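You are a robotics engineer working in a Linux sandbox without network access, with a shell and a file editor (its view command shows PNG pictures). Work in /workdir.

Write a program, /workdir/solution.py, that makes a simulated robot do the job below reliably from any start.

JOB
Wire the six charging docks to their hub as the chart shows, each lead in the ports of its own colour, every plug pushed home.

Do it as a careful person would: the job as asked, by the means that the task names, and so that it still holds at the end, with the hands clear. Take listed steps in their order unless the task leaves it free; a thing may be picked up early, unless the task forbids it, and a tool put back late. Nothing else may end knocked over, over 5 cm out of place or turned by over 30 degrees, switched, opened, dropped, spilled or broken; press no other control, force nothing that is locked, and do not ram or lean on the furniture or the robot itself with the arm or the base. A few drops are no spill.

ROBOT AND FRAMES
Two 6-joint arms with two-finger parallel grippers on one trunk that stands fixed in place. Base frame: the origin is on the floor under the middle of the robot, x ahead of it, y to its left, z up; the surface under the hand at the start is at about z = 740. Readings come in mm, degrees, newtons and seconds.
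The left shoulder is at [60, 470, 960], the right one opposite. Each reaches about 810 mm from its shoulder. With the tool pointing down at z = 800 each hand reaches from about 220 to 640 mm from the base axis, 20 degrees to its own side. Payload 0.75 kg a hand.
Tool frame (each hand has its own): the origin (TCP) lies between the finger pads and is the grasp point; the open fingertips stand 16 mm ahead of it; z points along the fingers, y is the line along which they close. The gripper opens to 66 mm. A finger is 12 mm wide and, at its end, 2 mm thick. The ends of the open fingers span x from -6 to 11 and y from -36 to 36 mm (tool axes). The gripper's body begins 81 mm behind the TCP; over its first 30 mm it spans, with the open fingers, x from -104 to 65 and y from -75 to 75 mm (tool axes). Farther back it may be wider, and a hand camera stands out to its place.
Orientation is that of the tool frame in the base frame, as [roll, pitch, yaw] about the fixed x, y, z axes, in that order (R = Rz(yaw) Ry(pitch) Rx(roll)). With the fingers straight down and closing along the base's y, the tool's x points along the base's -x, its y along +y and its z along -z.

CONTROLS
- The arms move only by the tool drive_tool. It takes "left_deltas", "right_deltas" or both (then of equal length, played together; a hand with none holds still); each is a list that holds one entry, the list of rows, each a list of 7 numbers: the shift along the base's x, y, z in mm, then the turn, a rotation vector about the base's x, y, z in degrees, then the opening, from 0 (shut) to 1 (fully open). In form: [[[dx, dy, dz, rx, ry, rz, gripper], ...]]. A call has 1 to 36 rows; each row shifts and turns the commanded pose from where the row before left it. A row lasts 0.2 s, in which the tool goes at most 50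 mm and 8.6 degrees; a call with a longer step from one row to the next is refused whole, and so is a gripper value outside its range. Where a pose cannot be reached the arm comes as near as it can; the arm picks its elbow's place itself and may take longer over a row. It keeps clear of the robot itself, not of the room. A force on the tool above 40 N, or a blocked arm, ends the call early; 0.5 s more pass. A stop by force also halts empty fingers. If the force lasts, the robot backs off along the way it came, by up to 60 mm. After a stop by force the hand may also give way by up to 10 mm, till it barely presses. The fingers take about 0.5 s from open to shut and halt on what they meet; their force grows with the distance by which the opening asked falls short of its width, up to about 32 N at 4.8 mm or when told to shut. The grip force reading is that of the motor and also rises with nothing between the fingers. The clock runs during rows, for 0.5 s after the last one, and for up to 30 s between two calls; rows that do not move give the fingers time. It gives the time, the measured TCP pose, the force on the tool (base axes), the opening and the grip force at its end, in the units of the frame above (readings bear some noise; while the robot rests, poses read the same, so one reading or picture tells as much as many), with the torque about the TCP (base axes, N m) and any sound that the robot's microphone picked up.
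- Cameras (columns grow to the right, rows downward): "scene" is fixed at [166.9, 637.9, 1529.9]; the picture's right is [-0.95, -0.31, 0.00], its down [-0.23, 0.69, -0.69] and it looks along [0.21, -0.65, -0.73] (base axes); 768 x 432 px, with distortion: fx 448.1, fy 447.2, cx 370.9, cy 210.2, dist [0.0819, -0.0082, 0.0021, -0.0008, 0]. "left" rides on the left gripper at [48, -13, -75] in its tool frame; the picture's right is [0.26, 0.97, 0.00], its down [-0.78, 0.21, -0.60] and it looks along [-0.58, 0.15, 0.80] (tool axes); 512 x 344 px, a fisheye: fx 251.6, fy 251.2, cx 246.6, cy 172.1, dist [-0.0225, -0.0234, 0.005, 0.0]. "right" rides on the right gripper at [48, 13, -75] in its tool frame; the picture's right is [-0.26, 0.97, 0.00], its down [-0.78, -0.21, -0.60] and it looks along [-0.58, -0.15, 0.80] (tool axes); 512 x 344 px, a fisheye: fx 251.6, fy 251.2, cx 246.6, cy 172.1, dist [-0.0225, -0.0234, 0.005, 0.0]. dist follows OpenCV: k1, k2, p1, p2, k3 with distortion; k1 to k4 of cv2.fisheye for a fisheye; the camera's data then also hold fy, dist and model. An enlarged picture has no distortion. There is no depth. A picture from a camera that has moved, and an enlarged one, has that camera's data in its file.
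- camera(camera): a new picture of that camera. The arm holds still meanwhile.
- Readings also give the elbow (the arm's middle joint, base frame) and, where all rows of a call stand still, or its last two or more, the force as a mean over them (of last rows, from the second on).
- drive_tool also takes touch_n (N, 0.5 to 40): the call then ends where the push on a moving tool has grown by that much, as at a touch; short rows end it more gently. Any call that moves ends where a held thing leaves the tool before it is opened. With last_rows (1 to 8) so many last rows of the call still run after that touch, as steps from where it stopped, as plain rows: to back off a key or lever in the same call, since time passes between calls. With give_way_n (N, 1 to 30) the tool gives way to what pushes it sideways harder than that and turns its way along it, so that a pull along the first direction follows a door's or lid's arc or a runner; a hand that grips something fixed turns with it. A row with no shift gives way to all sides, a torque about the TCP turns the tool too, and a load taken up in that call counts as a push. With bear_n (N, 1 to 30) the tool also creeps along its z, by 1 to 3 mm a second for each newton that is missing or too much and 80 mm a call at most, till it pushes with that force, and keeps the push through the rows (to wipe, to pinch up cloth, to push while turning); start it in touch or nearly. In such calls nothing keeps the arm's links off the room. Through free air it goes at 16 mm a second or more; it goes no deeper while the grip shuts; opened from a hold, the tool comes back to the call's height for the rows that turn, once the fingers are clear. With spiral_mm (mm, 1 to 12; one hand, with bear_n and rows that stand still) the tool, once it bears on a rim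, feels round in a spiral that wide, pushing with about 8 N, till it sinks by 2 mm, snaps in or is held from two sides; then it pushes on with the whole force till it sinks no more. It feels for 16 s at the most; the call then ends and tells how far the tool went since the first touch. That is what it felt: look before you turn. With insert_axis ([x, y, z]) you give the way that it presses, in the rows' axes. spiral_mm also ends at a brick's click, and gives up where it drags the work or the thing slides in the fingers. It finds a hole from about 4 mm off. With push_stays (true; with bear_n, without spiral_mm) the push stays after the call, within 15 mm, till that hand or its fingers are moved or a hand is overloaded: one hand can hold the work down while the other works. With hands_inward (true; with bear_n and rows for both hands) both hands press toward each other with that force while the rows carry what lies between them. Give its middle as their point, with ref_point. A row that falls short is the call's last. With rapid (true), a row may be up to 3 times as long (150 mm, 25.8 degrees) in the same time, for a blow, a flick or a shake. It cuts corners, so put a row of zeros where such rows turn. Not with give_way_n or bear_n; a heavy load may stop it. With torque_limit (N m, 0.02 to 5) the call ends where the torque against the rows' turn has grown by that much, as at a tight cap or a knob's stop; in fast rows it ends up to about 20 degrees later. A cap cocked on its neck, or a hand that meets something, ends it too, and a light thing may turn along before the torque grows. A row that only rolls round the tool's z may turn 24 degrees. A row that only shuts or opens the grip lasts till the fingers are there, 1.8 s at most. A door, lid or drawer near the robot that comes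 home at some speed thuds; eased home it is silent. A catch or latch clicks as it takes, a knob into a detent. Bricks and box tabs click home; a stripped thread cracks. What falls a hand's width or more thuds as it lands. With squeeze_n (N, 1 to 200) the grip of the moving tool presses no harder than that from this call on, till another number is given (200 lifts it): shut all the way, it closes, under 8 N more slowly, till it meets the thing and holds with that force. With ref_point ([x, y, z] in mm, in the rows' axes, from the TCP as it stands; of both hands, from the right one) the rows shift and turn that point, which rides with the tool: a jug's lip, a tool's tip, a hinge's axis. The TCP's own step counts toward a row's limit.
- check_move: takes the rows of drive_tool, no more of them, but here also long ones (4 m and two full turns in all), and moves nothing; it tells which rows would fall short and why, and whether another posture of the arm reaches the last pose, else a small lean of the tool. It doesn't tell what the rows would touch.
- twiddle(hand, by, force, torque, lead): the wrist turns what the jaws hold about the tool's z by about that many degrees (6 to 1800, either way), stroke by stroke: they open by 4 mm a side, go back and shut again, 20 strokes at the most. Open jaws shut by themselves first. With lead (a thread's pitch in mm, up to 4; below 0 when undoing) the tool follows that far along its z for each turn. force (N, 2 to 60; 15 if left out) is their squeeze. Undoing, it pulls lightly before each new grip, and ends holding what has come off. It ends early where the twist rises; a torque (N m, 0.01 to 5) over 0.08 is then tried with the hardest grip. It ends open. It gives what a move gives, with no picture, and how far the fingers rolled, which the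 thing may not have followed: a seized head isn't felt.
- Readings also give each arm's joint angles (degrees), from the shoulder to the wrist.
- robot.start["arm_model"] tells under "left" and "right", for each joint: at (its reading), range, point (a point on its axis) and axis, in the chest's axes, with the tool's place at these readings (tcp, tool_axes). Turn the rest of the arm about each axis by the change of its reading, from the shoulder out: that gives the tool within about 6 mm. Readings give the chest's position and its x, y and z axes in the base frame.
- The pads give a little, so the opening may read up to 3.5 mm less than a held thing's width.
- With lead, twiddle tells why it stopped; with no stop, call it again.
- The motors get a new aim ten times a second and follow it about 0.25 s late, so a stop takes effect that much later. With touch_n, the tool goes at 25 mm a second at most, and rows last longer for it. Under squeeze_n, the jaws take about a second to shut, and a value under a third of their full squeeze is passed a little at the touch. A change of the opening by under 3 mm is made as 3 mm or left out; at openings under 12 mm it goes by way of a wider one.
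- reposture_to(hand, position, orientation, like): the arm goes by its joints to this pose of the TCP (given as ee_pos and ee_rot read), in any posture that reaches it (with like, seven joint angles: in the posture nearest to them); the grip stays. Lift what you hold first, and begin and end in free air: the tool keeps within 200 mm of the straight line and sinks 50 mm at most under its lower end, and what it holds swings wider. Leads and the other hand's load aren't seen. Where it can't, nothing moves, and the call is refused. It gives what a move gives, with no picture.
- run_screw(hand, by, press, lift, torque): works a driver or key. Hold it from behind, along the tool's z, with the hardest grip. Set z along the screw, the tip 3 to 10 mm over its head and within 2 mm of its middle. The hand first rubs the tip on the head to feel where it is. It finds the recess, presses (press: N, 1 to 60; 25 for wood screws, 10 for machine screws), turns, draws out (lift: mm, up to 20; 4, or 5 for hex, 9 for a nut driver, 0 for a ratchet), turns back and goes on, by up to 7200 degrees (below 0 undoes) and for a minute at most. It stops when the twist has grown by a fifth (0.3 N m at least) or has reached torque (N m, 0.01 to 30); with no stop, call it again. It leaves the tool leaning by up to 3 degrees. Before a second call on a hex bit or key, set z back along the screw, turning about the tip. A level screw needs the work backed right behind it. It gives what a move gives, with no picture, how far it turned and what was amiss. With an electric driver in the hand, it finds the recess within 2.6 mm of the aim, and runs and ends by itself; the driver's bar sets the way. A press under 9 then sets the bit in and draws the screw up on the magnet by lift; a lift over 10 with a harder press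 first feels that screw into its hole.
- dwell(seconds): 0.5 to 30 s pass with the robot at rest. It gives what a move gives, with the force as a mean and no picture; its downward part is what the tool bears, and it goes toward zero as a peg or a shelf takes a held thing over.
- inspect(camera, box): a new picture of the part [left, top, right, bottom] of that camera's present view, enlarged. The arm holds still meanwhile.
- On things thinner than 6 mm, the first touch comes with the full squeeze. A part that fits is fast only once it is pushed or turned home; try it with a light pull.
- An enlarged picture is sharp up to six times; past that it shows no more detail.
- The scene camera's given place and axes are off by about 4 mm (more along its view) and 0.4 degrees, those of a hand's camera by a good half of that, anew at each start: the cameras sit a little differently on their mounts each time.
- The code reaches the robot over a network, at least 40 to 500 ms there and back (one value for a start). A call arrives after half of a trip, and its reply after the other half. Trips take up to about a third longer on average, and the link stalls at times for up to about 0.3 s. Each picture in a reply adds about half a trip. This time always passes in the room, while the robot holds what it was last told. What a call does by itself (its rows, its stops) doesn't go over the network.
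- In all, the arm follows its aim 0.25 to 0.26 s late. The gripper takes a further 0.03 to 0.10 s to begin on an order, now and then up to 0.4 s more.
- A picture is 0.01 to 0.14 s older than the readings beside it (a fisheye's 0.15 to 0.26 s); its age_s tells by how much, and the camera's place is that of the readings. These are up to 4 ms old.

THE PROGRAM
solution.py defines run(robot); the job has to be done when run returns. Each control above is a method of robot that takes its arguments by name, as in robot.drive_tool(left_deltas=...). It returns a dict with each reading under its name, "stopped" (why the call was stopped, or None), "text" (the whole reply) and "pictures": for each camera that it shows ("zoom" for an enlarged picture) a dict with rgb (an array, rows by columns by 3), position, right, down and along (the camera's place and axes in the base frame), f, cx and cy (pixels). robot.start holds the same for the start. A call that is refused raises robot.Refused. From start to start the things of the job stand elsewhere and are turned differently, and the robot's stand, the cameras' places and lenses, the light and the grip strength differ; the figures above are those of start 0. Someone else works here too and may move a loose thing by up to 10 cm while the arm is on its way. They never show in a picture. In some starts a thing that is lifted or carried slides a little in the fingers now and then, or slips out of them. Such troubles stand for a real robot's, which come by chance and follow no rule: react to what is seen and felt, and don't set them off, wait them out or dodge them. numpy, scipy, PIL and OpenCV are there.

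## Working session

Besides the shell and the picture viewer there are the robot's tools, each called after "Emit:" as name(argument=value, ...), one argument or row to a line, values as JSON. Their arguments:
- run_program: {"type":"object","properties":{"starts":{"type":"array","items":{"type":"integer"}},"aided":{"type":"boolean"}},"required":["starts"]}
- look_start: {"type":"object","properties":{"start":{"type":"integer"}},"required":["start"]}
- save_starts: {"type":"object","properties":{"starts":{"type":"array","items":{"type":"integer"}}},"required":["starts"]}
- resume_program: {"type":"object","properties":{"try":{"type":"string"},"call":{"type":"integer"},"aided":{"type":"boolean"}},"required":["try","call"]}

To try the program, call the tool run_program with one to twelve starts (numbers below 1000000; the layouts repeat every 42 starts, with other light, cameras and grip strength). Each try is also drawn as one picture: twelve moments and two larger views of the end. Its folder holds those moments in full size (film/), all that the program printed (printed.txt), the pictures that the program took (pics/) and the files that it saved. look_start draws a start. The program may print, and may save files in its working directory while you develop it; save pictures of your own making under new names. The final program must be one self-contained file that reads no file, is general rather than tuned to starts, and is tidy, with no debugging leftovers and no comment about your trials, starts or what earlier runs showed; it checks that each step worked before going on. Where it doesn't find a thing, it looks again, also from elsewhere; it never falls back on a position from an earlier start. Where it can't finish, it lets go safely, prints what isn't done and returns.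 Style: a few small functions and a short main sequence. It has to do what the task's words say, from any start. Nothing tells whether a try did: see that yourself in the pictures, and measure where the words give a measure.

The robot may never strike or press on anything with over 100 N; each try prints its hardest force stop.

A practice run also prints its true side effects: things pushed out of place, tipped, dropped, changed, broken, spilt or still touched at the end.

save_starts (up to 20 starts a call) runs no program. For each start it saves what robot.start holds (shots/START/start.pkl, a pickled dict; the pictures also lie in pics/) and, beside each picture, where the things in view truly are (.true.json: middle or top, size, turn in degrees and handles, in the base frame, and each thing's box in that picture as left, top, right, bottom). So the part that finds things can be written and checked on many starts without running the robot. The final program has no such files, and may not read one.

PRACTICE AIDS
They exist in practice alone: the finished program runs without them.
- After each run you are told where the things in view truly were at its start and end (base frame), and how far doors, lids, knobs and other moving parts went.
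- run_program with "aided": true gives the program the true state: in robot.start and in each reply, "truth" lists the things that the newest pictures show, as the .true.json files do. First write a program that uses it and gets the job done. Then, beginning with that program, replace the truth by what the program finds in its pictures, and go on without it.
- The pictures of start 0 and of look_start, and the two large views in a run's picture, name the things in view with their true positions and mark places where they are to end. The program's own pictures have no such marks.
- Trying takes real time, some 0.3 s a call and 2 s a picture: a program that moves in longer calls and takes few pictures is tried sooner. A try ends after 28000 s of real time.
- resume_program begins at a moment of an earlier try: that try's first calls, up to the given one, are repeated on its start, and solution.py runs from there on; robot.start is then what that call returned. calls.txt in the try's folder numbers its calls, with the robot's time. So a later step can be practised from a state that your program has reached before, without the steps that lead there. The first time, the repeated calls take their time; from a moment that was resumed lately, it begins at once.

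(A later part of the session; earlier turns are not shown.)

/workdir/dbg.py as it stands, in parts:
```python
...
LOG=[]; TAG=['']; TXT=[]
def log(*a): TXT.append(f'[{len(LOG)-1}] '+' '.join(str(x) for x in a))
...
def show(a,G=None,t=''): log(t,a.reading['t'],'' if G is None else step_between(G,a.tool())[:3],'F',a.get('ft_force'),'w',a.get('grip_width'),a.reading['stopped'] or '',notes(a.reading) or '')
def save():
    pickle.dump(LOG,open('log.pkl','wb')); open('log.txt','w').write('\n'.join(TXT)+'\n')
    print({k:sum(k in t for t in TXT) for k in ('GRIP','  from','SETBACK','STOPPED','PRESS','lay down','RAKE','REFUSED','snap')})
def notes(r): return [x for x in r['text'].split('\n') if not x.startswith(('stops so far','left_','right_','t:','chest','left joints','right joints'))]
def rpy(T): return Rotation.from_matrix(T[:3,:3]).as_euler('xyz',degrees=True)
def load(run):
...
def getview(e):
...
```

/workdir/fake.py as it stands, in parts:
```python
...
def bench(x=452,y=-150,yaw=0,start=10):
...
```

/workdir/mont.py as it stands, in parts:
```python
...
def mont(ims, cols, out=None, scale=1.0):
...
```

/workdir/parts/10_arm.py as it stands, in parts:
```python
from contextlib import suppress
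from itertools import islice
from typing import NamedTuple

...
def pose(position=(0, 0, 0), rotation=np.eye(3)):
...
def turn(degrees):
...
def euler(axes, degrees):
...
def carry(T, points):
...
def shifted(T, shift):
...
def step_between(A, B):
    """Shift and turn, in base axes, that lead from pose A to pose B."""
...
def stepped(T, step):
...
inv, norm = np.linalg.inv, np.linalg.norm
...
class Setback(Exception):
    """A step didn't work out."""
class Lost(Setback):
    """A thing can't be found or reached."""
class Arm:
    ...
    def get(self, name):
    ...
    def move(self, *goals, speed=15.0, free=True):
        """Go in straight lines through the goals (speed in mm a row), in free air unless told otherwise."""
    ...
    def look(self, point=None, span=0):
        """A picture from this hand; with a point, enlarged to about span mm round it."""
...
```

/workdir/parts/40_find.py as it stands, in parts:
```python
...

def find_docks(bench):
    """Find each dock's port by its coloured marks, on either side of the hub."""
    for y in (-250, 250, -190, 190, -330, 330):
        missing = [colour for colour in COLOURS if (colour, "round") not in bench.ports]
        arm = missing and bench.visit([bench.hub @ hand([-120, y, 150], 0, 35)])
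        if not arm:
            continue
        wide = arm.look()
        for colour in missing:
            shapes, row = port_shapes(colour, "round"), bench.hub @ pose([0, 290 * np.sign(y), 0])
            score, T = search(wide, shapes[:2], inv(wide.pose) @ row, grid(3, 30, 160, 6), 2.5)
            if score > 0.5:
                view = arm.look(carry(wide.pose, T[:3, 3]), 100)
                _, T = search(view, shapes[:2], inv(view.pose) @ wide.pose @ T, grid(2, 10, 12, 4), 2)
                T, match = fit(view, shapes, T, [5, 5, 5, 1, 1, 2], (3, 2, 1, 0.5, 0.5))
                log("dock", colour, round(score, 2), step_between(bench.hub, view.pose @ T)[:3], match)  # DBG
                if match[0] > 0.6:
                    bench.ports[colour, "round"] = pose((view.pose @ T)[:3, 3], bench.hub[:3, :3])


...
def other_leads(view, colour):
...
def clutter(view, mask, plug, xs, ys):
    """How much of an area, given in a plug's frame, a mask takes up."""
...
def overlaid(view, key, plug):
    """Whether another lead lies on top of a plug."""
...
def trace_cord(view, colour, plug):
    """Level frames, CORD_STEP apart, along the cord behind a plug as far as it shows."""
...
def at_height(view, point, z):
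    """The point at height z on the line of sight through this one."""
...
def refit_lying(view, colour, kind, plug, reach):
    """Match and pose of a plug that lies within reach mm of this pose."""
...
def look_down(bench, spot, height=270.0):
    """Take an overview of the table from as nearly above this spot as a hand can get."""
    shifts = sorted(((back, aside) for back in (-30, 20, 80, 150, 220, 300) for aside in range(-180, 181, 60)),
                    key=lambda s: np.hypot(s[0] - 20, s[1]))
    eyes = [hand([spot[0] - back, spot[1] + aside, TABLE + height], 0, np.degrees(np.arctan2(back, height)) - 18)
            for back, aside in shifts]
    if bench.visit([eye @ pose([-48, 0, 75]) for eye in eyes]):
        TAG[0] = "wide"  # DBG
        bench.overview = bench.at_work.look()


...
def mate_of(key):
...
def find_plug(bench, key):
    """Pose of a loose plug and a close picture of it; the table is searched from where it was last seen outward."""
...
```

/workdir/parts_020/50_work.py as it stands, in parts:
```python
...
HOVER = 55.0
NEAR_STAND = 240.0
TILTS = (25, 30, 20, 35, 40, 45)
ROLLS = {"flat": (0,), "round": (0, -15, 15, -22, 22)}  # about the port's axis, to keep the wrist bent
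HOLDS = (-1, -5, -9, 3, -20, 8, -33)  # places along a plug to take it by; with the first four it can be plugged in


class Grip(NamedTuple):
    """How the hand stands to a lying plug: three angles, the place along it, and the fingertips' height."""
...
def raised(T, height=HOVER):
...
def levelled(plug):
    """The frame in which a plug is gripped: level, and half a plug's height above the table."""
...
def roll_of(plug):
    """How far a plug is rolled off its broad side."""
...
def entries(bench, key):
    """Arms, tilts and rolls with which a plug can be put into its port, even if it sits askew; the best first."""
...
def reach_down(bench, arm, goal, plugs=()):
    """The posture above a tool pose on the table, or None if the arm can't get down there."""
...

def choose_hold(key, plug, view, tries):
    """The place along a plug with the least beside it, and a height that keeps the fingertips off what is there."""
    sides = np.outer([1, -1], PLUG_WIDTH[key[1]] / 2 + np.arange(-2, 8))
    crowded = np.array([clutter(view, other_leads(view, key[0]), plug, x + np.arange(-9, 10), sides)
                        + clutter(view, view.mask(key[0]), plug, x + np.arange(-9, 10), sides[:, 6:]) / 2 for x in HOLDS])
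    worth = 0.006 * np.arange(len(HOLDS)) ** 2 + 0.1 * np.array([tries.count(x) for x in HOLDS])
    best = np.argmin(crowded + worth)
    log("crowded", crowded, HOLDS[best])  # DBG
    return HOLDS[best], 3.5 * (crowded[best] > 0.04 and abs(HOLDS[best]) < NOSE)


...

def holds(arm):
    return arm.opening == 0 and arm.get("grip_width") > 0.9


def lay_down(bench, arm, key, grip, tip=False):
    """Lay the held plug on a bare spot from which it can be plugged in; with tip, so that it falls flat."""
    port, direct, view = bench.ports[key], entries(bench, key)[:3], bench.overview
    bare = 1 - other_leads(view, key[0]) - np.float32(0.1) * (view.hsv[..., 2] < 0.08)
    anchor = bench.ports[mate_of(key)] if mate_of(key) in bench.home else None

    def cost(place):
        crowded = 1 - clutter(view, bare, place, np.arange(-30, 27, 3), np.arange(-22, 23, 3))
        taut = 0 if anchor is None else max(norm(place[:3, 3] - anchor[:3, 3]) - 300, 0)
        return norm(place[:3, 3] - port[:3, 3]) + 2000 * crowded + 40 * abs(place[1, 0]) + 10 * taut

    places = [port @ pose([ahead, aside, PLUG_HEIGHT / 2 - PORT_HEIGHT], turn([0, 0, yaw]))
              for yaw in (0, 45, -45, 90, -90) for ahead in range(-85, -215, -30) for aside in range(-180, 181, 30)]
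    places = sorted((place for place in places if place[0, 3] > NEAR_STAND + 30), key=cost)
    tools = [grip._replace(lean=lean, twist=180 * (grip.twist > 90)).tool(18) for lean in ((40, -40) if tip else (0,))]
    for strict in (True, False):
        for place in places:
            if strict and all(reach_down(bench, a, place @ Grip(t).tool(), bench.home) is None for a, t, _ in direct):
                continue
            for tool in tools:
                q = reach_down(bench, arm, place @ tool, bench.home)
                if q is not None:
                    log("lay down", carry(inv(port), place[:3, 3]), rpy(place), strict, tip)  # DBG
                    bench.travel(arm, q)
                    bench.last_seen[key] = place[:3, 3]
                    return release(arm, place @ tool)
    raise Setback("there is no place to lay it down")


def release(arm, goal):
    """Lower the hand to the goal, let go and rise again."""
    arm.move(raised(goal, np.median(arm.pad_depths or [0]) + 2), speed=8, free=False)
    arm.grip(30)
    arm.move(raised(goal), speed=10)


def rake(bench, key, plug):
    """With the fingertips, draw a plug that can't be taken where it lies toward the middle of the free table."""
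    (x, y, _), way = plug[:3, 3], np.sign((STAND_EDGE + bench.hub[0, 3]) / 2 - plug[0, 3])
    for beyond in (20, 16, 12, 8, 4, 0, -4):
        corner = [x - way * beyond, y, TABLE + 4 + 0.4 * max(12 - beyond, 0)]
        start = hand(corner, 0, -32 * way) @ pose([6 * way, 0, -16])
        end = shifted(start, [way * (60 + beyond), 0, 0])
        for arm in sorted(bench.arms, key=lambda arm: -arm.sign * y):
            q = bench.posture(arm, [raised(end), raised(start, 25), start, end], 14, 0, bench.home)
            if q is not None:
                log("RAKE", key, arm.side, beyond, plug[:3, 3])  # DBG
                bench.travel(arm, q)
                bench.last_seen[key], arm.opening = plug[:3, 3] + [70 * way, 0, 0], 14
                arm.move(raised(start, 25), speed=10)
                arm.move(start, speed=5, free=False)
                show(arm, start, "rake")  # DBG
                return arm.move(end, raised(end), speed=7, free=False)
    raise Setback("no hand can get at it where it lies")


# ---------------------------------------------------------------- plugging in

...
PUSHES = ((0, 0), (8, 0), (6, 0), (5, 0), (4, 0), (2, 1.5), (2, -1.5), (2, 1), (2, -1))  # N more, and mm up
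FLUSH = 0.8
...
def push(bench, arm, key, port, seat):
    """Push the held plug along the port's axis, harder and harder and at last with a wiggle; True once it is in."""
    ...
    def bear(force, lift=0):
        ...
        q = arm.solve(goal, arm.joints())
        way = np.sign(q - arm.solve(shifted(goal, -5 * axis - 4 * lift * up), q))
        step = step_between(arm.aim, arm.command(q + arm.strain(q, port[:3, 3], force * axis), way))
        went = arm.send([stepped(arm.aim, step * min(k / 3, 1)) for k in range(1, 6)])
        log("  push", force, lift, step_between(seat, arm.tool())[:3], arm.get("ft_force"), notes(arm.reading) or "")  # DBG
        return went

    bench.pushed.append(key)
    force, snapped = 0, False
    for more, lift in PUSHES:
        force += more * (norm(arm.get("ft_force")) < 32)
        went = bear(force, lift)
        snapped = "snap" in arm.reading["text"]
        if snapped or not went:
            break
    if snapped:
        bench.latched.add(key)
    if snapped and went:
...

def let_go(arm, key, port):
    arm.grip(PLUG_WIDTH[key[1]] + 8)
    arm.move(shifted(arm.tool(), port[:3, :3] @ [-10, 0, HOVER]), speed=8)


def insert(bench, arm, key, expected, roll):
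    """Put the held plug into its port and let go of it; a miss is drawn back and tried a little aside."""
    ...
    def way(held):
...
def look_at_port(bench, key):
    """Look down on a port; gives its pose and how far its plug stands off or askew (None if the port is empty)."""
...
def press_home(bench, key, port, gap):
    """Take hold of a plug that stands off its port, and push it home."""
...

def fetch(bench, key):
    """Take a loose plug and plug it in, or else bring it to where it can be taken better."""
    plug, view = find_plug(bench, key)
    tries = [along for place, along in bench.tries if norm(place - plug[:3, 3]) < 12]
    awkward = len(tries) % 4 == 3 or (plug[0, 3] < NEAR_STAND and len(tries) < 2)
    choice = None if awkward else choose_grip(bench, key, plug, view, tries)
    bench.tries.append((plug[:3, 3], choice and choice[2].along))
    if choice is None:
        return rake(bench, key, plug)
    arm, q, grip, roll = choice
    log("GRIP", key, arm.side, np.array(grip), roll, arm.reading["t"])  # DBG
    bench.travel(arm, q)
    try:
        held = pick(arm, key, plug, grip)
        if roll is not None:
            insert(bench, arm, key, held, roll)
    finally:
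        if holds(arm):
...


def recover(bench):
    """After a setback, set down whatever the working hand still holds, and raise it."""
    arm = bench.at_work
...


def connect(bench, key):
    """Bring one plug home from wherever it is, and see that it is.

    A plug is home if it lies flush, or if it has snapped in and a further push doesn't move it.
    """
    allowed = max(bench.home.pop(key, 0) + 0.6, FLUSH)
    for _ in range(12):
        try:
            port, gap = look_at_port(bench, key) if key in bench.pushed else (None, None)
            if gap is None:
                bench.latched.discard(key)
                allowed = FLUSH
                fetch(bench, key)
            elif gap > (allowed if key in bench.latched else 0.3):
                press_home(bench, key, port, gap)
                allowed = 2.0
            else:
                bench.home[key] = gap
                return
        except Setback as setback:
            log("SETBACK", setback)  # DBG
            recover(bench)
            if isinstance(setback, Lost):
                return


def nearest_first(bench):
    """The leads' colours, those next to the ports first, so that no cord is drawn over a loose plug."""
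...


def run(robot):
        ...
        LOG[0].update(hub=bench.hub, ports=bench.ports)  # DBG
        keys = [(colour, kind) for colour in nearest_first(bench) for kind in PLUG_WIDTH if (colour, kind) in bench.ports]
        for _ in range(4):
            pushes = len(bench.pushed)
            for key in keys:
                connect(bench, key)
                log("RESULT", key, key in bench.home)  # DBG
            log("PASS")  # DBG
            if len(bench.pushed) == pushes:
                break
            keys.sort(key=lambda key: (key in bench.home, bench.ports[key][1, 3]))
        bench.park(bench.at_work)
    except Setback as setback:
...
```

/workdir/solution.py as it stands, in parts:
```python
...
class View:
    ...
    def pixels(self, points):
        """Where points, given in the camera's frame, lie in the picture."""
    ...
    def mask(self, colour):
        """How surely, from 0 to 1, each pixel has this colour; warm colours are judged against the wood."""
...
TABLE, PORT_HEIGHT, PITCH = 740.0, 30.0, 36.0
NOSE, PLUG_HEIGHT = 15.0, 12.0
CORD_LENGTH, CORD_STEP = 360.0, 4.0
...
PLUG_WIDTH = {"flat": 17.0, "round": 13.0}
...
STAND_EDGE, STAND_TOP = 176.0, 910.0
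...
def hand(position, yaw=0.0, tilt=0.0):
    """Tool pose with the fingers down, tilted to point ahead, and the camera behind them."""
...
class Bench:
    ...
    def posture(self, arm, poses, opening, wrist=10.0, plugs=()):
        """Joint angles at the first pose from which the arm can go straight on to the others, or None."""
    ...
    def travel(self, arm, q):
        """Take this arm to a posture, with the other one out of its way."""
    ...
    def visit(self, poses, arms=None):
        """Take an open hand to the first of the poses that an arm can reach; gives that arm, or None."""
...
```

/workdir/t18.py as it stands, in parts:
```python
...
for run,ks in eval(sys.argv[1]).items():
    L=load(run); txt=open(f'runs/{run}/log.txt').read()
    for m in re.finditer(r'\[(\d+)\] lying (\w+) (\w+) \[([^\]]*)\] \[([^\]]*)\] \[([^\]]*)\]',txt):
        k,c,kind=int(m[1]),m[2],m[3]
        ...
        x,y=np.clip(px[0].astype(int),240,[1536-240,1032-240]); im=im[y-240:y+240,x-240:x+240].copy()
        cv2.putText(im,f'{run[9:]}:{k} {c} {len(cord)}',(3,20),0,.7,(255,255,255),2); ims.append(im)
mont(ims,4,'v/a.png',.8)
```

View /workdir/v/a.png

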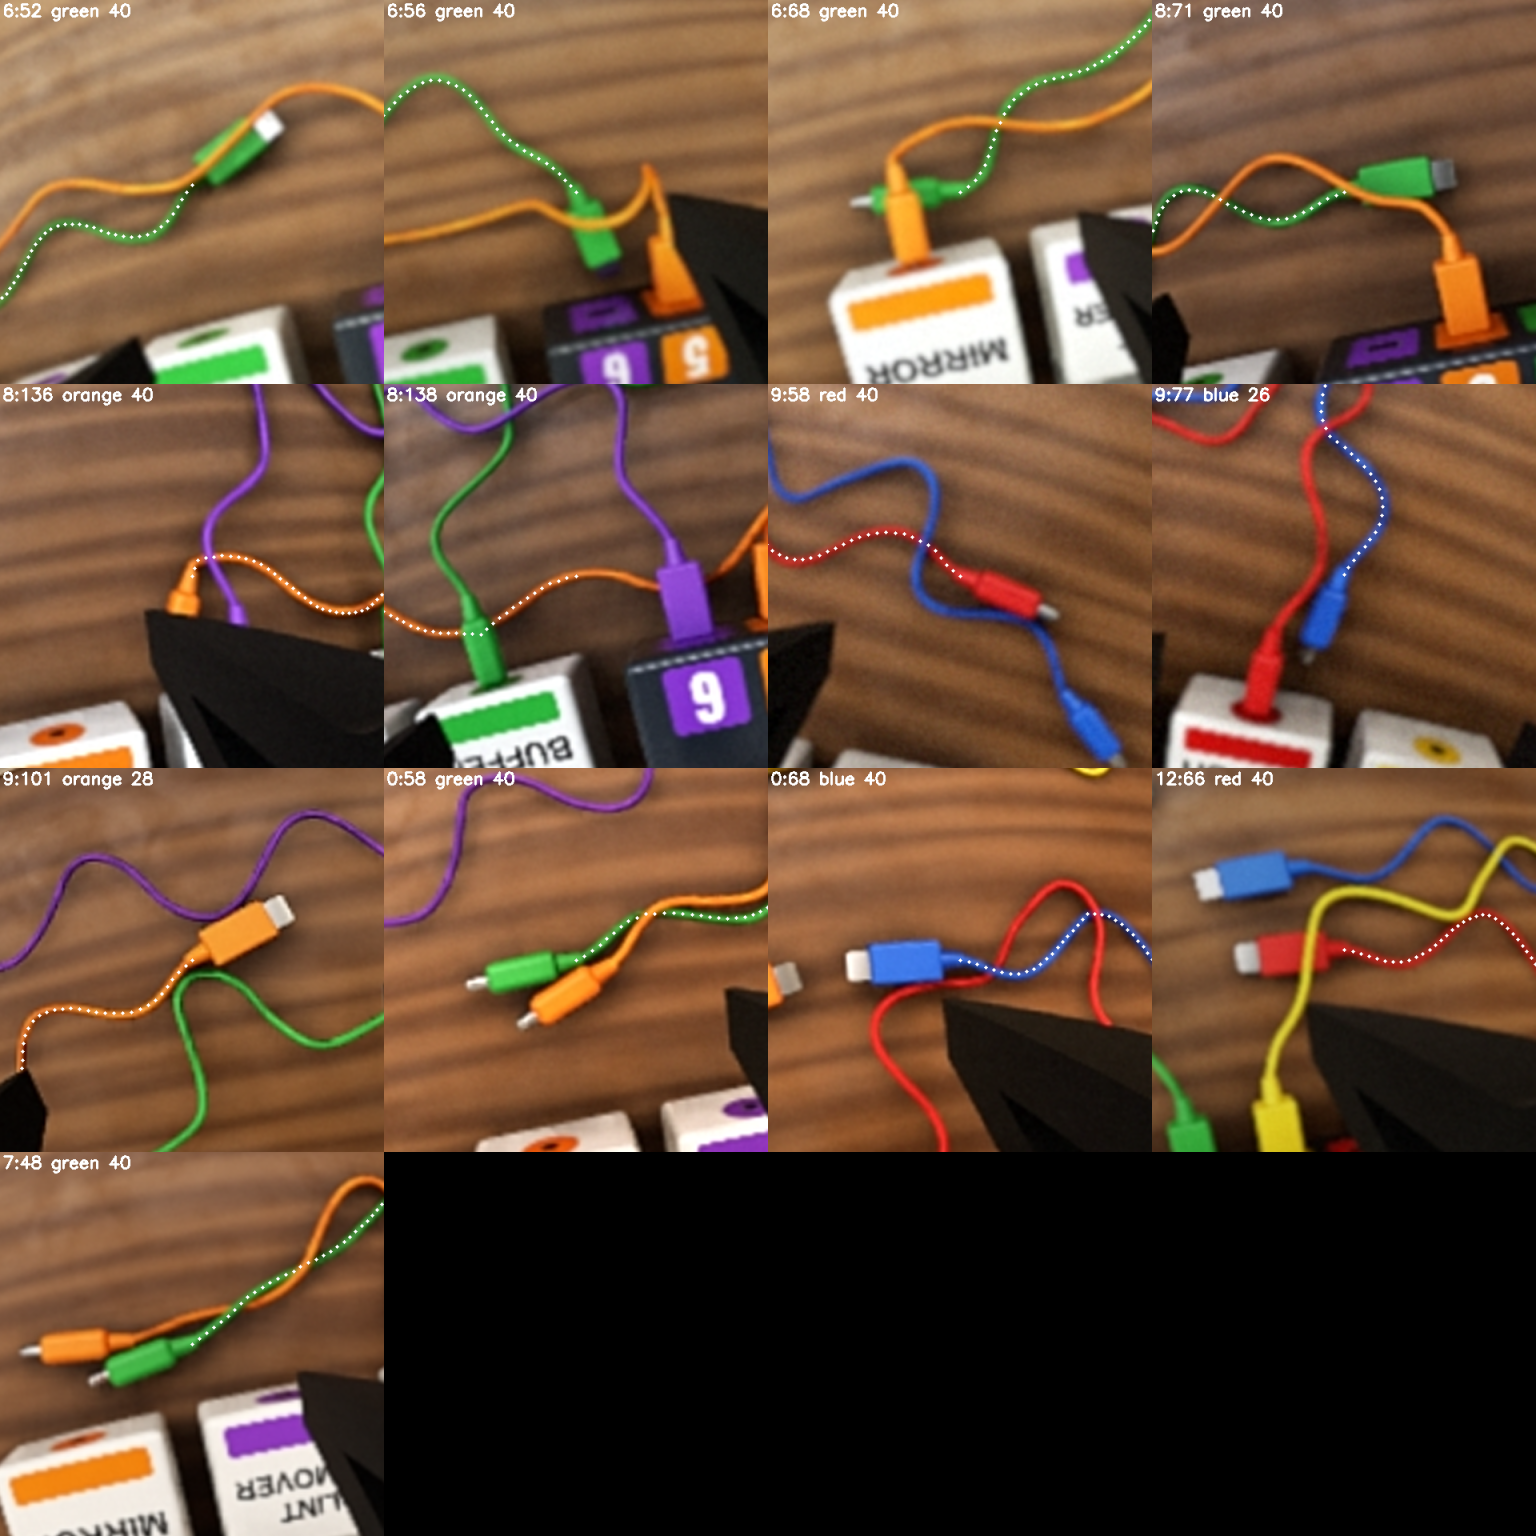

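```bash
cd /workdir && python3 - <<'E'
def sub(path, old, new):
    s=open(path).read(); assert s.count(old)==1, (path, old, s.count(old)); open(path,'w').write(s.replace(old,new))
def between(path, a, b, new):
    s=open(path).read(); i=s.index(a); j=s.index(b,i); open(path,'w').write(s[:i]+new+s[j:])
W='parts/50_work.py'
sub(W,"HOLDS = (-1, -5, -9, 3, -20, 8, -33)  # places along a plug to take it by; with the first four it can be plugged in\n",
"""HOLDS = (-1, -5, -9, 3)  # places along a plug to take it by


class Loose(NamedTuple):
    \"\"\"A plug on the table, with how much lies beside each of its HOLDS and how often it was tried there.\"\"\"
    key: tuple
    pose: np.ndarray
    crowded: np.ndarray
    tries: int
""")
between(W,"def choose_hold(","def holds(arm):",'''def crowding(view, key, plug):
    """How much of the fingers' room beside each of a plug's HOLDS is taken up by leads."""
    sides = np.outer([1, -1], PLUG_WIDTH[key[1]] / 2 + np.arange(-2, 8))
    return np.array([clutter(view, other_leads(view, key[0]), plug, x + np.arange(-9, 10), sides)
                     + clutter(view, view.mask(key[0]), plug, x + np.arange(-9, 10), sides[:, 6:]) / 2 for x in HOLDS])


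def any_grips(along, rise, leans):
    """Grips that do for moving a thing on the table, the least awkward first."""
    grips = [Grip(tilt, lean, twist + back, along, rise) for tilt in (20, 10, 0, 32) for back in (0, 180)
             for lean in leans for twist in (0, 15, -15, 30, -30)]
    return sorted(grips, key=lambda g: abs(g.tilt - 20) / 4 + abs(g.lean) + abs((g.twist + 90) % 180 - 90) * 0.7 + g.twist / 60)


def choose_grip(bench, loose):
    """Arm, posture and grip to take a plug with, and the roll to plug it in at (None if the grip won't do for that).

    Each earlier try at this place leads to another choice. The fingertips stay above what lies beside the plug.
    """
    level, roll = levelled(loose.pose), roll_of(loose.pose) * (loose.key[1] == "flat")
    best = np.argmin(loose.crowded + 0.006 * np.roll(np.arange(len(HOLDS)), loose.tries) ** 2)
    along, rise = HOLDS[best], 3.5 * (loose.crowded[best] > 0.04)
    usual = np.clip((roll + 45) % 90 - 45, -24, 24) * 0.8 * (abs(roll) > 6)
    direct = entries(bench, loose.key) if abs(roll) < 45 else []
    options = [(arm, Grip(tilt, usual + lean, 0, along, rise), turned) for steep in (False, True)
               for leans in ((0,), (6, -6), (12, -12), (17, -17))
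               for arm, tilt, turned in direct if (tilt > direct[0][1] + 6) == steep for lean in leans]
    options += [(arm, grip, None) for grip in any_grips(along, rise, (0, 8, -8, 15, -15, 22, -22)) for arm in bench.arms]
    fits = ((arm, reach_down(bench, arm, level @ grip.tool(), bench.home), grip, turned) for arm, grip, turned in options)
    return next(islice((choice for choice in fits if choice[1] is not None), loose.tries, None), None)


def pinch(arm, goal, grip, widest):
    """Go down to the goal, where the fingertips feel for the table unless the grip is a raised one, and shut them."""
    depth, opening = np.median(arm.pad_depths or [0]), arm.opening
    arm.move(raised(goal, 15), speed=5)
    arm.move(raised(goal, depth - 3.5 * (not grip.rise)), speed=5, free=False)
    show(arm, goal, "down")  # DBG
    above = arm.tool()[2, 3] - goal[2, 3]
    if arm.pad_depths and above > depth + 6.5:
        raise Setback("the fingers came down on something")
    if abs(grip.lean) < 10 and not grip.rise:
        arm.pad_depths.append(min(above, depth + 3))
    arm.grip(0)
    show(arm, goal, "shut")  # DBG
    if not holds(arm) or arm.get("grip_width") > widest:
        arm.grip(opening)
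        raise Setback("the fingers missed it or caught something else")


def pick(arm, key, plug, grip):
    """Take a plug off the table from above it; gives its expected pose in the hand camera's frame."""
    side, width = np.median(arm.pad_sides or [0]), PLUG_WIDTH[key[1]]
    arm.opening = width + (10 if arm.pad_sides else 18) + 12 * abs(np.sin(np.radians(grip.twist)))
    tool = grip.tool(arm.opening) @ pose([0, -side, 0])
    arm.move(raised(levelled(plug) @ tool, 38))
    TAG[0] = "hover"  # DBG
    view = arm.look(plug[:3, 3], 75)
    match, seen = refit_lying(view, *key, plug, 12)
    log("hover", round(match, 2), step_between(plug, seen))  # DBG
    if match < 0.45 or seen[:3, 0] @ plug[:3, 0] < 0.96:
        raise Setback("it doesn't lie as it was seen")
    above = (seen[2, 3] - TABLE - PLUG_HEIGHT / 2) / 2
    seen[:3, 3] = at_height(view, seen[:3, 3], seen[2, 3] - above)
    goal = raised(levelled(seen) @ tool, above)
    pinch(arm, goal, grip, width + (1 if grip.rise else 4.5))
    x, _, z = carry(inv(arm.tool()), seen[:3, 3])
    held = pose([x, side, z], inv(grip._replace(lean=0, twist=180 * (grip.twist > 90)).tool())[:3, :3])
    arm.move(shifted(goal, [0, 0, 12] - 15 * levelled(plug)[:3, 0]), raised(goal), speed=10)
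    TAG[0] = "lifted"  # DBG
    if overlaid(arm.look(carry(arm.tool(), held[:3, 3]), 60), key, arm.tool() @ held):
        release(arm, goal)
        raise Setback("another cord came up with it")
    return inv(arm.mount) @ held


''')
between(W,"def lay_down(","def release(",'''def slack(bench, key, point):
    """How much of a plug's cord is to spare if it reaches from its other, seated plug to this point."""
    mate = mate_of(key)
    return CORD_LENGTH - norm(point - carry(bench.ports[mate], [-40, 0, 0])) if mate in bench.home else np.inf


def bare_places(bench, key, yaws):
    """Places on the table for a plug, those with the fewest leads on them and nearest its port first."""
    port, view = bench.ports[key], bench.overview
    bare = 1 - other_leads(view, key[0]) - np.float32(0.1) * (view.hsv[..., 2] < 0.08)

    def cost(place):
        crowded = 1 - clutter(view, bare, place, np.arange(-30, 27, 3), np.arange(-22, 23, 3))
        taut = max(60 - slack(bench, key, place[:3, 3]), 0)
        return norm(place[:3, 3] - port[:3, 3]) + 2000 * crowded + 40 * abs(place[1, 0]) + 10 * taut

    places = [port @ pose([ahead, aside, PLUG_HEIGHT / 2 - PORT_HEIGHT], turn([0, 0, yaw]))
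              for yaw in yaws for ahead in range(-105, -215, -25) for aside in range(-180, 181, 30)]
    return sorted((place for place in places if place[0, 3] > NEAR_STAND + 30), key=cost)


def lay_down(bench, arm, key, grip, tip=False):
    """Lay the held plug on a bare spot from which it can be plugged in; with tip, so that it falls flat."""
    direct, places = entries(bench, key)[:3], bare_places(bench, key, (0, 45, -45, 90, -90))
    tools = [grip._replace(lean=lean, twist=180 * (grip.twist > 90)).tool(18) for lean in ((40, -40) if tip else (0,))]
    for strict in (True, False):
        for place in places:
            if strict and all(reach_down(bench, a, place @ Grip(t).tool(), bench.home) is None for a, t, _ in direct):
                continue
            for tool in tools:
                q = reach_down(bench, arm, place @ tool, bench.home)
                if q is not None:
                    log("lay down", carry(inv(bench.ports[key]), place[:3, 3]), rpy(place), strict, tip)  # DBG
                    bench.travel(arm, q)
                    bench.last_seen[key] = place[:3, 3]
                    return release(arm, place @ tool)
    raise Setback("there is no place to lay it down")


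''')
between(W,"def rake(","# ---------------------------------------------------------------- plugging in",'''def drags(bench, loose):
    """Ways to drag a plug to a bare spot by its cord, the best first: arm, posture, grip, both tool poses and the spot."""
    view, colour, start = bench.overview, loose.key[0], levelled(loose.pose)
    cord, others = trace_cord(view, colour, start), other_leads(view, colour)
    spots = [place[:3, 3] for place in bare_places(bench, loose.key, [0]) if norm((place - start)[:3, 3]) > 70][:30]

    def cost(i):
        hidden = 1 - clutter(view, view.mask(colour), cord[i], np.arange(-6, 7), [0])
        return CORD_STEP * i + 200 * hidden + 1500 * clutter(view, others, cord[i], np.arange(-13, 14), np.arange(-15, 16))

    for i in sorted(range(4, len(cord), 2), key=cost)[loose.tries % 3:]:
        behind = CORD_STEP * i + NOSE + 8
        ends = [(spot, spot + way * behind / norm(way)) for spot in spots for way in [spot - start[:3, 3]]]
        ends = [(spot, end) for spot, end in ends if slack(bench, loose.key, end) > behind]
        for grip, arm in product(any_grips(0, 0, (0, 7, -7)), bench.arms):
            goal = cord[i] @ grip.tool(CORD_OPENING) @ pose([0, -np.median(arm.pad_sides or [0]), 0])
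            for spot, end in ends if reach_down(bench, arm, goal, bench.home) is not None else []:
                far = shifted(goal, end - cord[i][:3, 3] + [0, 0, 5])
                q = bench.posture(arm, [raised(goal), goal, far, raised(far)], 30, plugs=bench.home)
                if q is not None:
                    log("DRAW", loose.key, arm.side, i, round(cost(i)), np.array(grip), cord[i][:3, 3], spot, end)  # DBG
                    yield arm, q, grip, goal, far, spot


def draw_out(bench, loose):
    """Take a hemmed-in plug's cord where that lies free, and drag the plug out; False if no hand can."""
    for arm, q, grip, goal, far, spot in drags(bench, loose):
        bench.travel(arm, q)
        arm.grip(CORD_OPENING)
        TAG[0] = "cord"; arm.look()  # DBG
        pinch(arm, goal, grip, 4.5)
        bench.last_seen[loose.key] = spot
        arm.move(raised(stepped(goal, step_between(goal, far) / 8), 28), raised(far, 28), speed=9, free=False)
        show(arm, far, "drawn"); arm.look()  # DBG
        release(arm, far)
        return True
    return False


def rake(bench, loose):
    """With the fingertips, draw a plug toward the middle of the free table; False if no hand can."""
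    (x, y, _), way = loose.pose[:3, 3], np.sign((STAND_EDGE + bench.hub[0, 3]) / 2 - loose.pose[0, 3])
    for beyond in (20, 16, 12, 8, 4, 0, -4):
        corner = [x - way * beyond, y, TABLE + 4 + 0.4 * max(12 - beyond, 0)]
        start = hand(corner, 0, -32 * way) @ pose([6 * way, 0, -16])
        end = shifted(start, [way * (60 + beyond), 0, 0])
        for arm in sorted(bench.arms, key=lambda arm: -arm.sign * y):
            q = bench.posture(arm, [raised(end), raised(start, 25), start, end], 14, 0, bench.home)
            if q is not None:
                log("RAKE", loose.key, arm.side, beyond, loose.pose[:3, 3])  # DBG
                bench.travel(arm, q)
                bench.last_seen[loose.key], arm.opening = loose.pose[:3, 3] + [70 * way, 0, 0], 14
                arm.move(raised(start, 25), speed=10)
                arm.move(start, speed=5, free=False)
                show(arm, start, "rake")  # DBG
                arm.move(end, raised(end), speed=7, free=False)
                return True
    return False


''')
sub(W,"NEAR_STAND = 240.0\n","NEAR_STAND = 240.0\nCORD_OPENING = 18.0\n")
between(W,"    force, snapped = 0, False\n","def let_go(",'''    force, arm.heard_snap = 0, False
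    for more, lift in PUSHES:
        force += more * (norm(arm.get("ft_force")) < 32)
        went = bear(force, lift)
        if arm.heard_snap or not went:
            break
    if arm.heard_snap and went:
        bear(min(force, 21))
    arm.move(arm.tool(), free=False)
    if arm.heard_snap:
        bench.latched.add(key)
    return arm.heard_snap or depth() > -4.5


''')
between(W,"def fetch(","def recover(",'''def take(bench, loose):
    """Take a plug and plug it in, or else lay it where it can be taken better; False if no hand can get at it."""
    choice, key = choose_grip(bench, loose), loose.key
    if choice is None:
        return False
    arm, q, grip, roll = choice
    log("GRIP", key, arm.side, np.array(grip), roll, arm.reading["t"])  # DBG
    bench.travel(arm, q)
    try:
        held = pick(arm, key, loose.pose, grip)
        if roll is not None:
            insert(bench, arm, key, held, roll)
    finally:
        if holds(arm):
            lay_down(bench, arm, key, grip, key[1] == "flat" and 9 < arm.get("grip_width") < 13)
    return True


def fetch(bench, key):
    """Find a loose plug and deal with it as its place allows; further tries at one place go other ways."""
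    plug, view = find_plug(bench, key)
    tries = sum(norm(place - plug[:3, 3]) < 12 for place in bench.tries)
    bench.tries.append(plug[:3, 3])
    loose = Loose(key, plug, crowding(view, key, levelled(plug)), tries)
    log("crowded", loose.crowded, overlaid(view, key, levelled(plug)), tries)  # DBG
    if plug[0, 3] < NEAR_STAND:
        ways = rake, rake, take, draw_out
    elif overlaid(view, key, levelled(plug)) or loose.crowded.min() > 0.1 or tries and loose.crowded.max() > 0.08:
        ways = draw_out, draw_out, take, rake
    else:
        ways = take, take, draw_out, rake
    if not any(way(bench, loose) for way in np.roll(ways, -tries)):
        raise Lost("no hand can get at it where it lies")


''')
between(W,"def connect(","def nearest_first(",'''def connect(bench, key):
    """Bring one plug home from wherever it is, and see that it is.

    A plug is home if it has snapped in and lies flush, or nearly so after a further push.
    """
    allowed, presses = max(bench.home.pop(key, 0) + 0.6, FLUSH), 0
    for _ in range(14):
        try:
            port, gap = look_at_port(bench, key) if key in bench.pushed else (None, None)
            if gap is None:
                bench.latched.discard(key)
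                allowed, presses = FLUSH, 0
                fetch(bench, key)
            elif gap > allowed or key not in bench.latched and presses < 4:
                allowed, presses = 2.0, presses + 1
                press_home(bench, key, port, gap)
            else:
                bench.home[key] = gap
                return
        except Setback as setback:
            log("SETBACK", setback)  # DBG
            recover(bench)
            if isinstance(setback, Lost):
                return


''')
sub(W,'''        keys = [(colour, kind) for colour in nearest_first(bench) for kind in PLUG_WIDTH if (colour, kind) in bench.ports]
        for _ in range(4):
            pushes = len(bench.pushed)
            for key in keys:
                connect(bench, key)
                log("RESULT", key, key in bench.home)  # DBG
            log("PASS")  # DBG
            if len(bench.pushed) == pushes:
                break
            keys.sort(key=lambda key: (key in bench.home, bench.ports[key][1, 3]))
''','''        keys = list(product(nearest_first(bench), PLUG_WIDTH))
        for _ in range(5):
            pushes = len(bench.pushed)
            find_docks(bench)
            for key in filter(bench.ports.__contains__, keys):
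                connect(bench, key)
                log("RESULT", key, key in bench.home)  # DBG
            log("PASS")  # DBG
            if len(bench.pushed) == pushes:
                break
            keys.sort(key=lambda key: (key in bench.home, bench.ports.get(key, bench.hub)[1, 3]))
''')
sub(W,"        find_docks(bench)\n        LOG[0]","        LOG[0]")
sub('parts/10_arm.py',"from itertools import islice\n","from itertools import islice, product\n")
sub('parts/40_find.py','''    if bench.visit([eye @ pose([-48, 0, 75]) for eye in eyes]):
        TAG[0] = "wide"  # DBG
        bench.overview = bench.at_work.look()
''','''    bench.visit([eye @ pose([-48, 0, 75]) for eye in eyes])
    TAG[0] = "wide"  # DBG
    bench.overview = bench.at_work.look()
''')
sub('dbg.py',"'RAKE','REFUSED'","'RAKE','DRAW','REFUSED'")
E
./build.sh dbg.py && cat > t19.py <<'E'
import re,sys
from fake import *
import solution
from mont import *
ims=[]
for run,ks in eval(sys.argv[1]).items():
    L=load(run); txt=open(f'runs/{run}/log.txt').read()
    for m in re.finditer(r'\[(\d+)\] lying (\w+) (\w+) \[([^\]]*)\] \[([^\]]*)\] \[([^\]]*)\]',txt):
        k,c,kind=int(m[1]),m[2],m[3]
        if k not in ks: continue
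        b=bench(); b.hub=L[0]['hub']; b.ports=L[0]['ports']
        for r in re.finditer(r"\[(\d+)\] RESULT \('(\w+)', '(\w+)'\) (\w+)",txt):
            if int(r[1])<k:
                if r[4]=='True': b.home[r[2],r[3]]=0
                else: b.home.pop((r[2],r[3]),0)
        b.home.pop((c,kind),0)
        P=pose(np.array(m[5].split(),float),euler('xyz',np.array(m[6].split(),float)))
        j=max(i for i in range(k) if L[i]['tag']=='wide'); v=b.overview=getview(L[j]); z=getview(L[k])
        lo=Loose((c,kind),P,crowding(z,(c,kind),levelled(P)),0)
        t=time.time(); d=next(drags(b,lo),None); print(run,k,lo.crowded,overlaid(z,lo.key,levelled(P)),round(time.time()-t,1),TXT[-1] if d else None)
        im=cv2.resize(cv2.imread(L[j]['file']),None,fx=2,fy=2,interpolation=cv2.INTER_CUBIC)
        px=lambda p: tuple((v.pixels(carry(inv(v.pose),p))*2).astype(int).tolist())
        if d:
            arm,q,grip,goal,far,spot=d
            for s in (1,-1): cv2.line(im,px(carry(goal,[-6,s*9,16])),px(carry(goal,[6,s*9,16])),(255,255,255),2)
            cv2.arrowedLine(im,px(carry(goal,[0,0,14])),px(carry(far,[0,0,14])),(255,255,255),1,tipLength=.05); cv2.circle(im,px(spot),8,(255,255,0),2)
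        x,y=np.clip(np.array(px(P[:3,3]))-[0,80],240,[1024-240,688-240]); im=im[y-240:y+240,x-240:x+240].copy()
        cv2.putText(im,f'{run[9:]}:{k} {c}',(3,20),0,.7,(255,255,255),2); ims.append(im)
mont(ims,4,'v/a.png',.8)
E
python3 t19.py "{'020_start6':[52,56,68],'020_start8':[71,136,138],'020_start9':[58,77,101],'020_start0':[58,68],'020_start12':[66],'020_start7':[48],'020_start3':[67],'019_start19':[87]}" | cut -c1-260
```

```text
020_start6 52 [0.   0.   0.01 0.01] True 0.1 [-1] DRAW ('green', 'flat') right 8 113 [20  0  0  0  0] [ 451.48 -245.03  746.  ] [ 372.94 -249.56  746.  ] [ 333.64 -288.04  746.  ]
020_start6 56 [0.17 0.23 0.29 0.14] True 0.1 [-1] DRAW ('green', 'flat') right 6 137 [20  0  0  0  0] [ 427.44 -154.02  746.  ] [396.81 -69.41 746.  ] [362.06 -37.77 746.  ]
020_start6 68 [0.6  0.42 0.21 0.62] True 0.1 [-1] DRAW ('green', 'round') right 4 99 [32  0  0  0  0] [ 467.61 -358.93  746.  ] [ 397.   -376.83  747.26] [ 359.01 -368.02  747.89]
020_start8 71 [0.22 0.17 0.12 0.23] True 0.1 [-1] DRAW ('green', 'flat') right 6 42 [20  0  0  0  0] [ 442.48 -318.66  746.  ] [ 396.27 -188.38  746.  ] [ 374.91 -146.52  746.  ]
020_start8 136 [0. 0. 0. 0.] False 0.3 [-1] DRAW ('orange', 'round') right 12 48 [20  7 30  0  0] [ 454.32 -432.03  746.  ] [ 394.37 -486.05  748.78] [ 323.5  -489.36  751.36]
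020_start8 138 [0.   0.   0.   0.03] False 0.1 [-1] DRAW ('orange', 'round') right 4 16 [ 20   7 180   0   0] [ 467.36 -351.54  746.  ] [ 394.05 -516.05  748.78] [ 378.9  -551.98  749.27]
020_start9 58 [0.19 0.18 0.15 0.19] False 0.1 [-1] DRAW ('red', 'round') left 10 133 [20  0  0  0  0] [405.24 160.82 746.  ] [379.24 117.96 747.22] [355.4   59.65 747.91]
020_start9 77 [0.07 0.12 0.17 0.04] False 0.1 [-1] DRAW ('blue', 'round') left 6 57 [20  0  0  0  0] [424.06  58.07 746.  ] [403.2  197.62 747.68] [384.27 240.64 748.16]
020_start9 101 [0.15 0.17 0.2  0.15] False 0.1 [-1] DRAW ('orange', 'flat') right 10 40 [20  0  0  0  0] [ 365.32 -310.74  746.  ] [ 381.76 -143.2   746.  ] [402.34 -83.66 746.  ]
020_start0 58 [0.1  0.18 0.27 0.04] False 0.1 [-1] DRAW ('green', 'round') right 34 271 [20  0  0  0  0] [ 454.11 -294.64  746.  ] [ 449.23 -365.1   749.22] [ 378.96 -222.6   755.24]
020_start0 68 [0.21 0.2  0.2  0.19] False 0.1 [-1] DRAW ('blue', 'flat') left 12 71 [20  0  0  0  0] [425.94  31.83 746.  ] [403.15 111.34 746.  ] [394.73 181.84 746.  ]
020_start12 66 [0.2  0.27 0.27 0.12] True 0.1 [-1] DRAW ('red', 'flat') left 4 222 [20  0  0  0  0] [381.03  31.97 746.  ] [328.28  64.48 746.  ] [307.46  97.46 746.  ]
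020_start7 48 [0.25 0.23 0.2  0.26] False 0.1 [-1] DRAW ('green', 'round') right 36 218 [20  0  0  0  0] [ 415.48 -211.83  746.  ] [ 398.75 -194.48  748.29] [326.   -44.16 750.33]
020_start3 67 [0.11 0.07 0.   0.19] True 0.1 [-1] DRAW ('orange', 'flat') right 4 16 [20  0  0  0  0] [ 385.18 -240.47  746.  ] [ 353.17 -104.44  746.  ] [347.19 -65.9  746.  ]
019_start19 87 [0.18 0.18 0.17 0.2 ] False 0.1 [-1] DRAW ('orange', 'flat') right 4 71 [20  0  0  0  0] [ 457.21 -198.87  746.  ] [404.07 -88.41 746.  ] [382.66 -55.81 746.  ]
```

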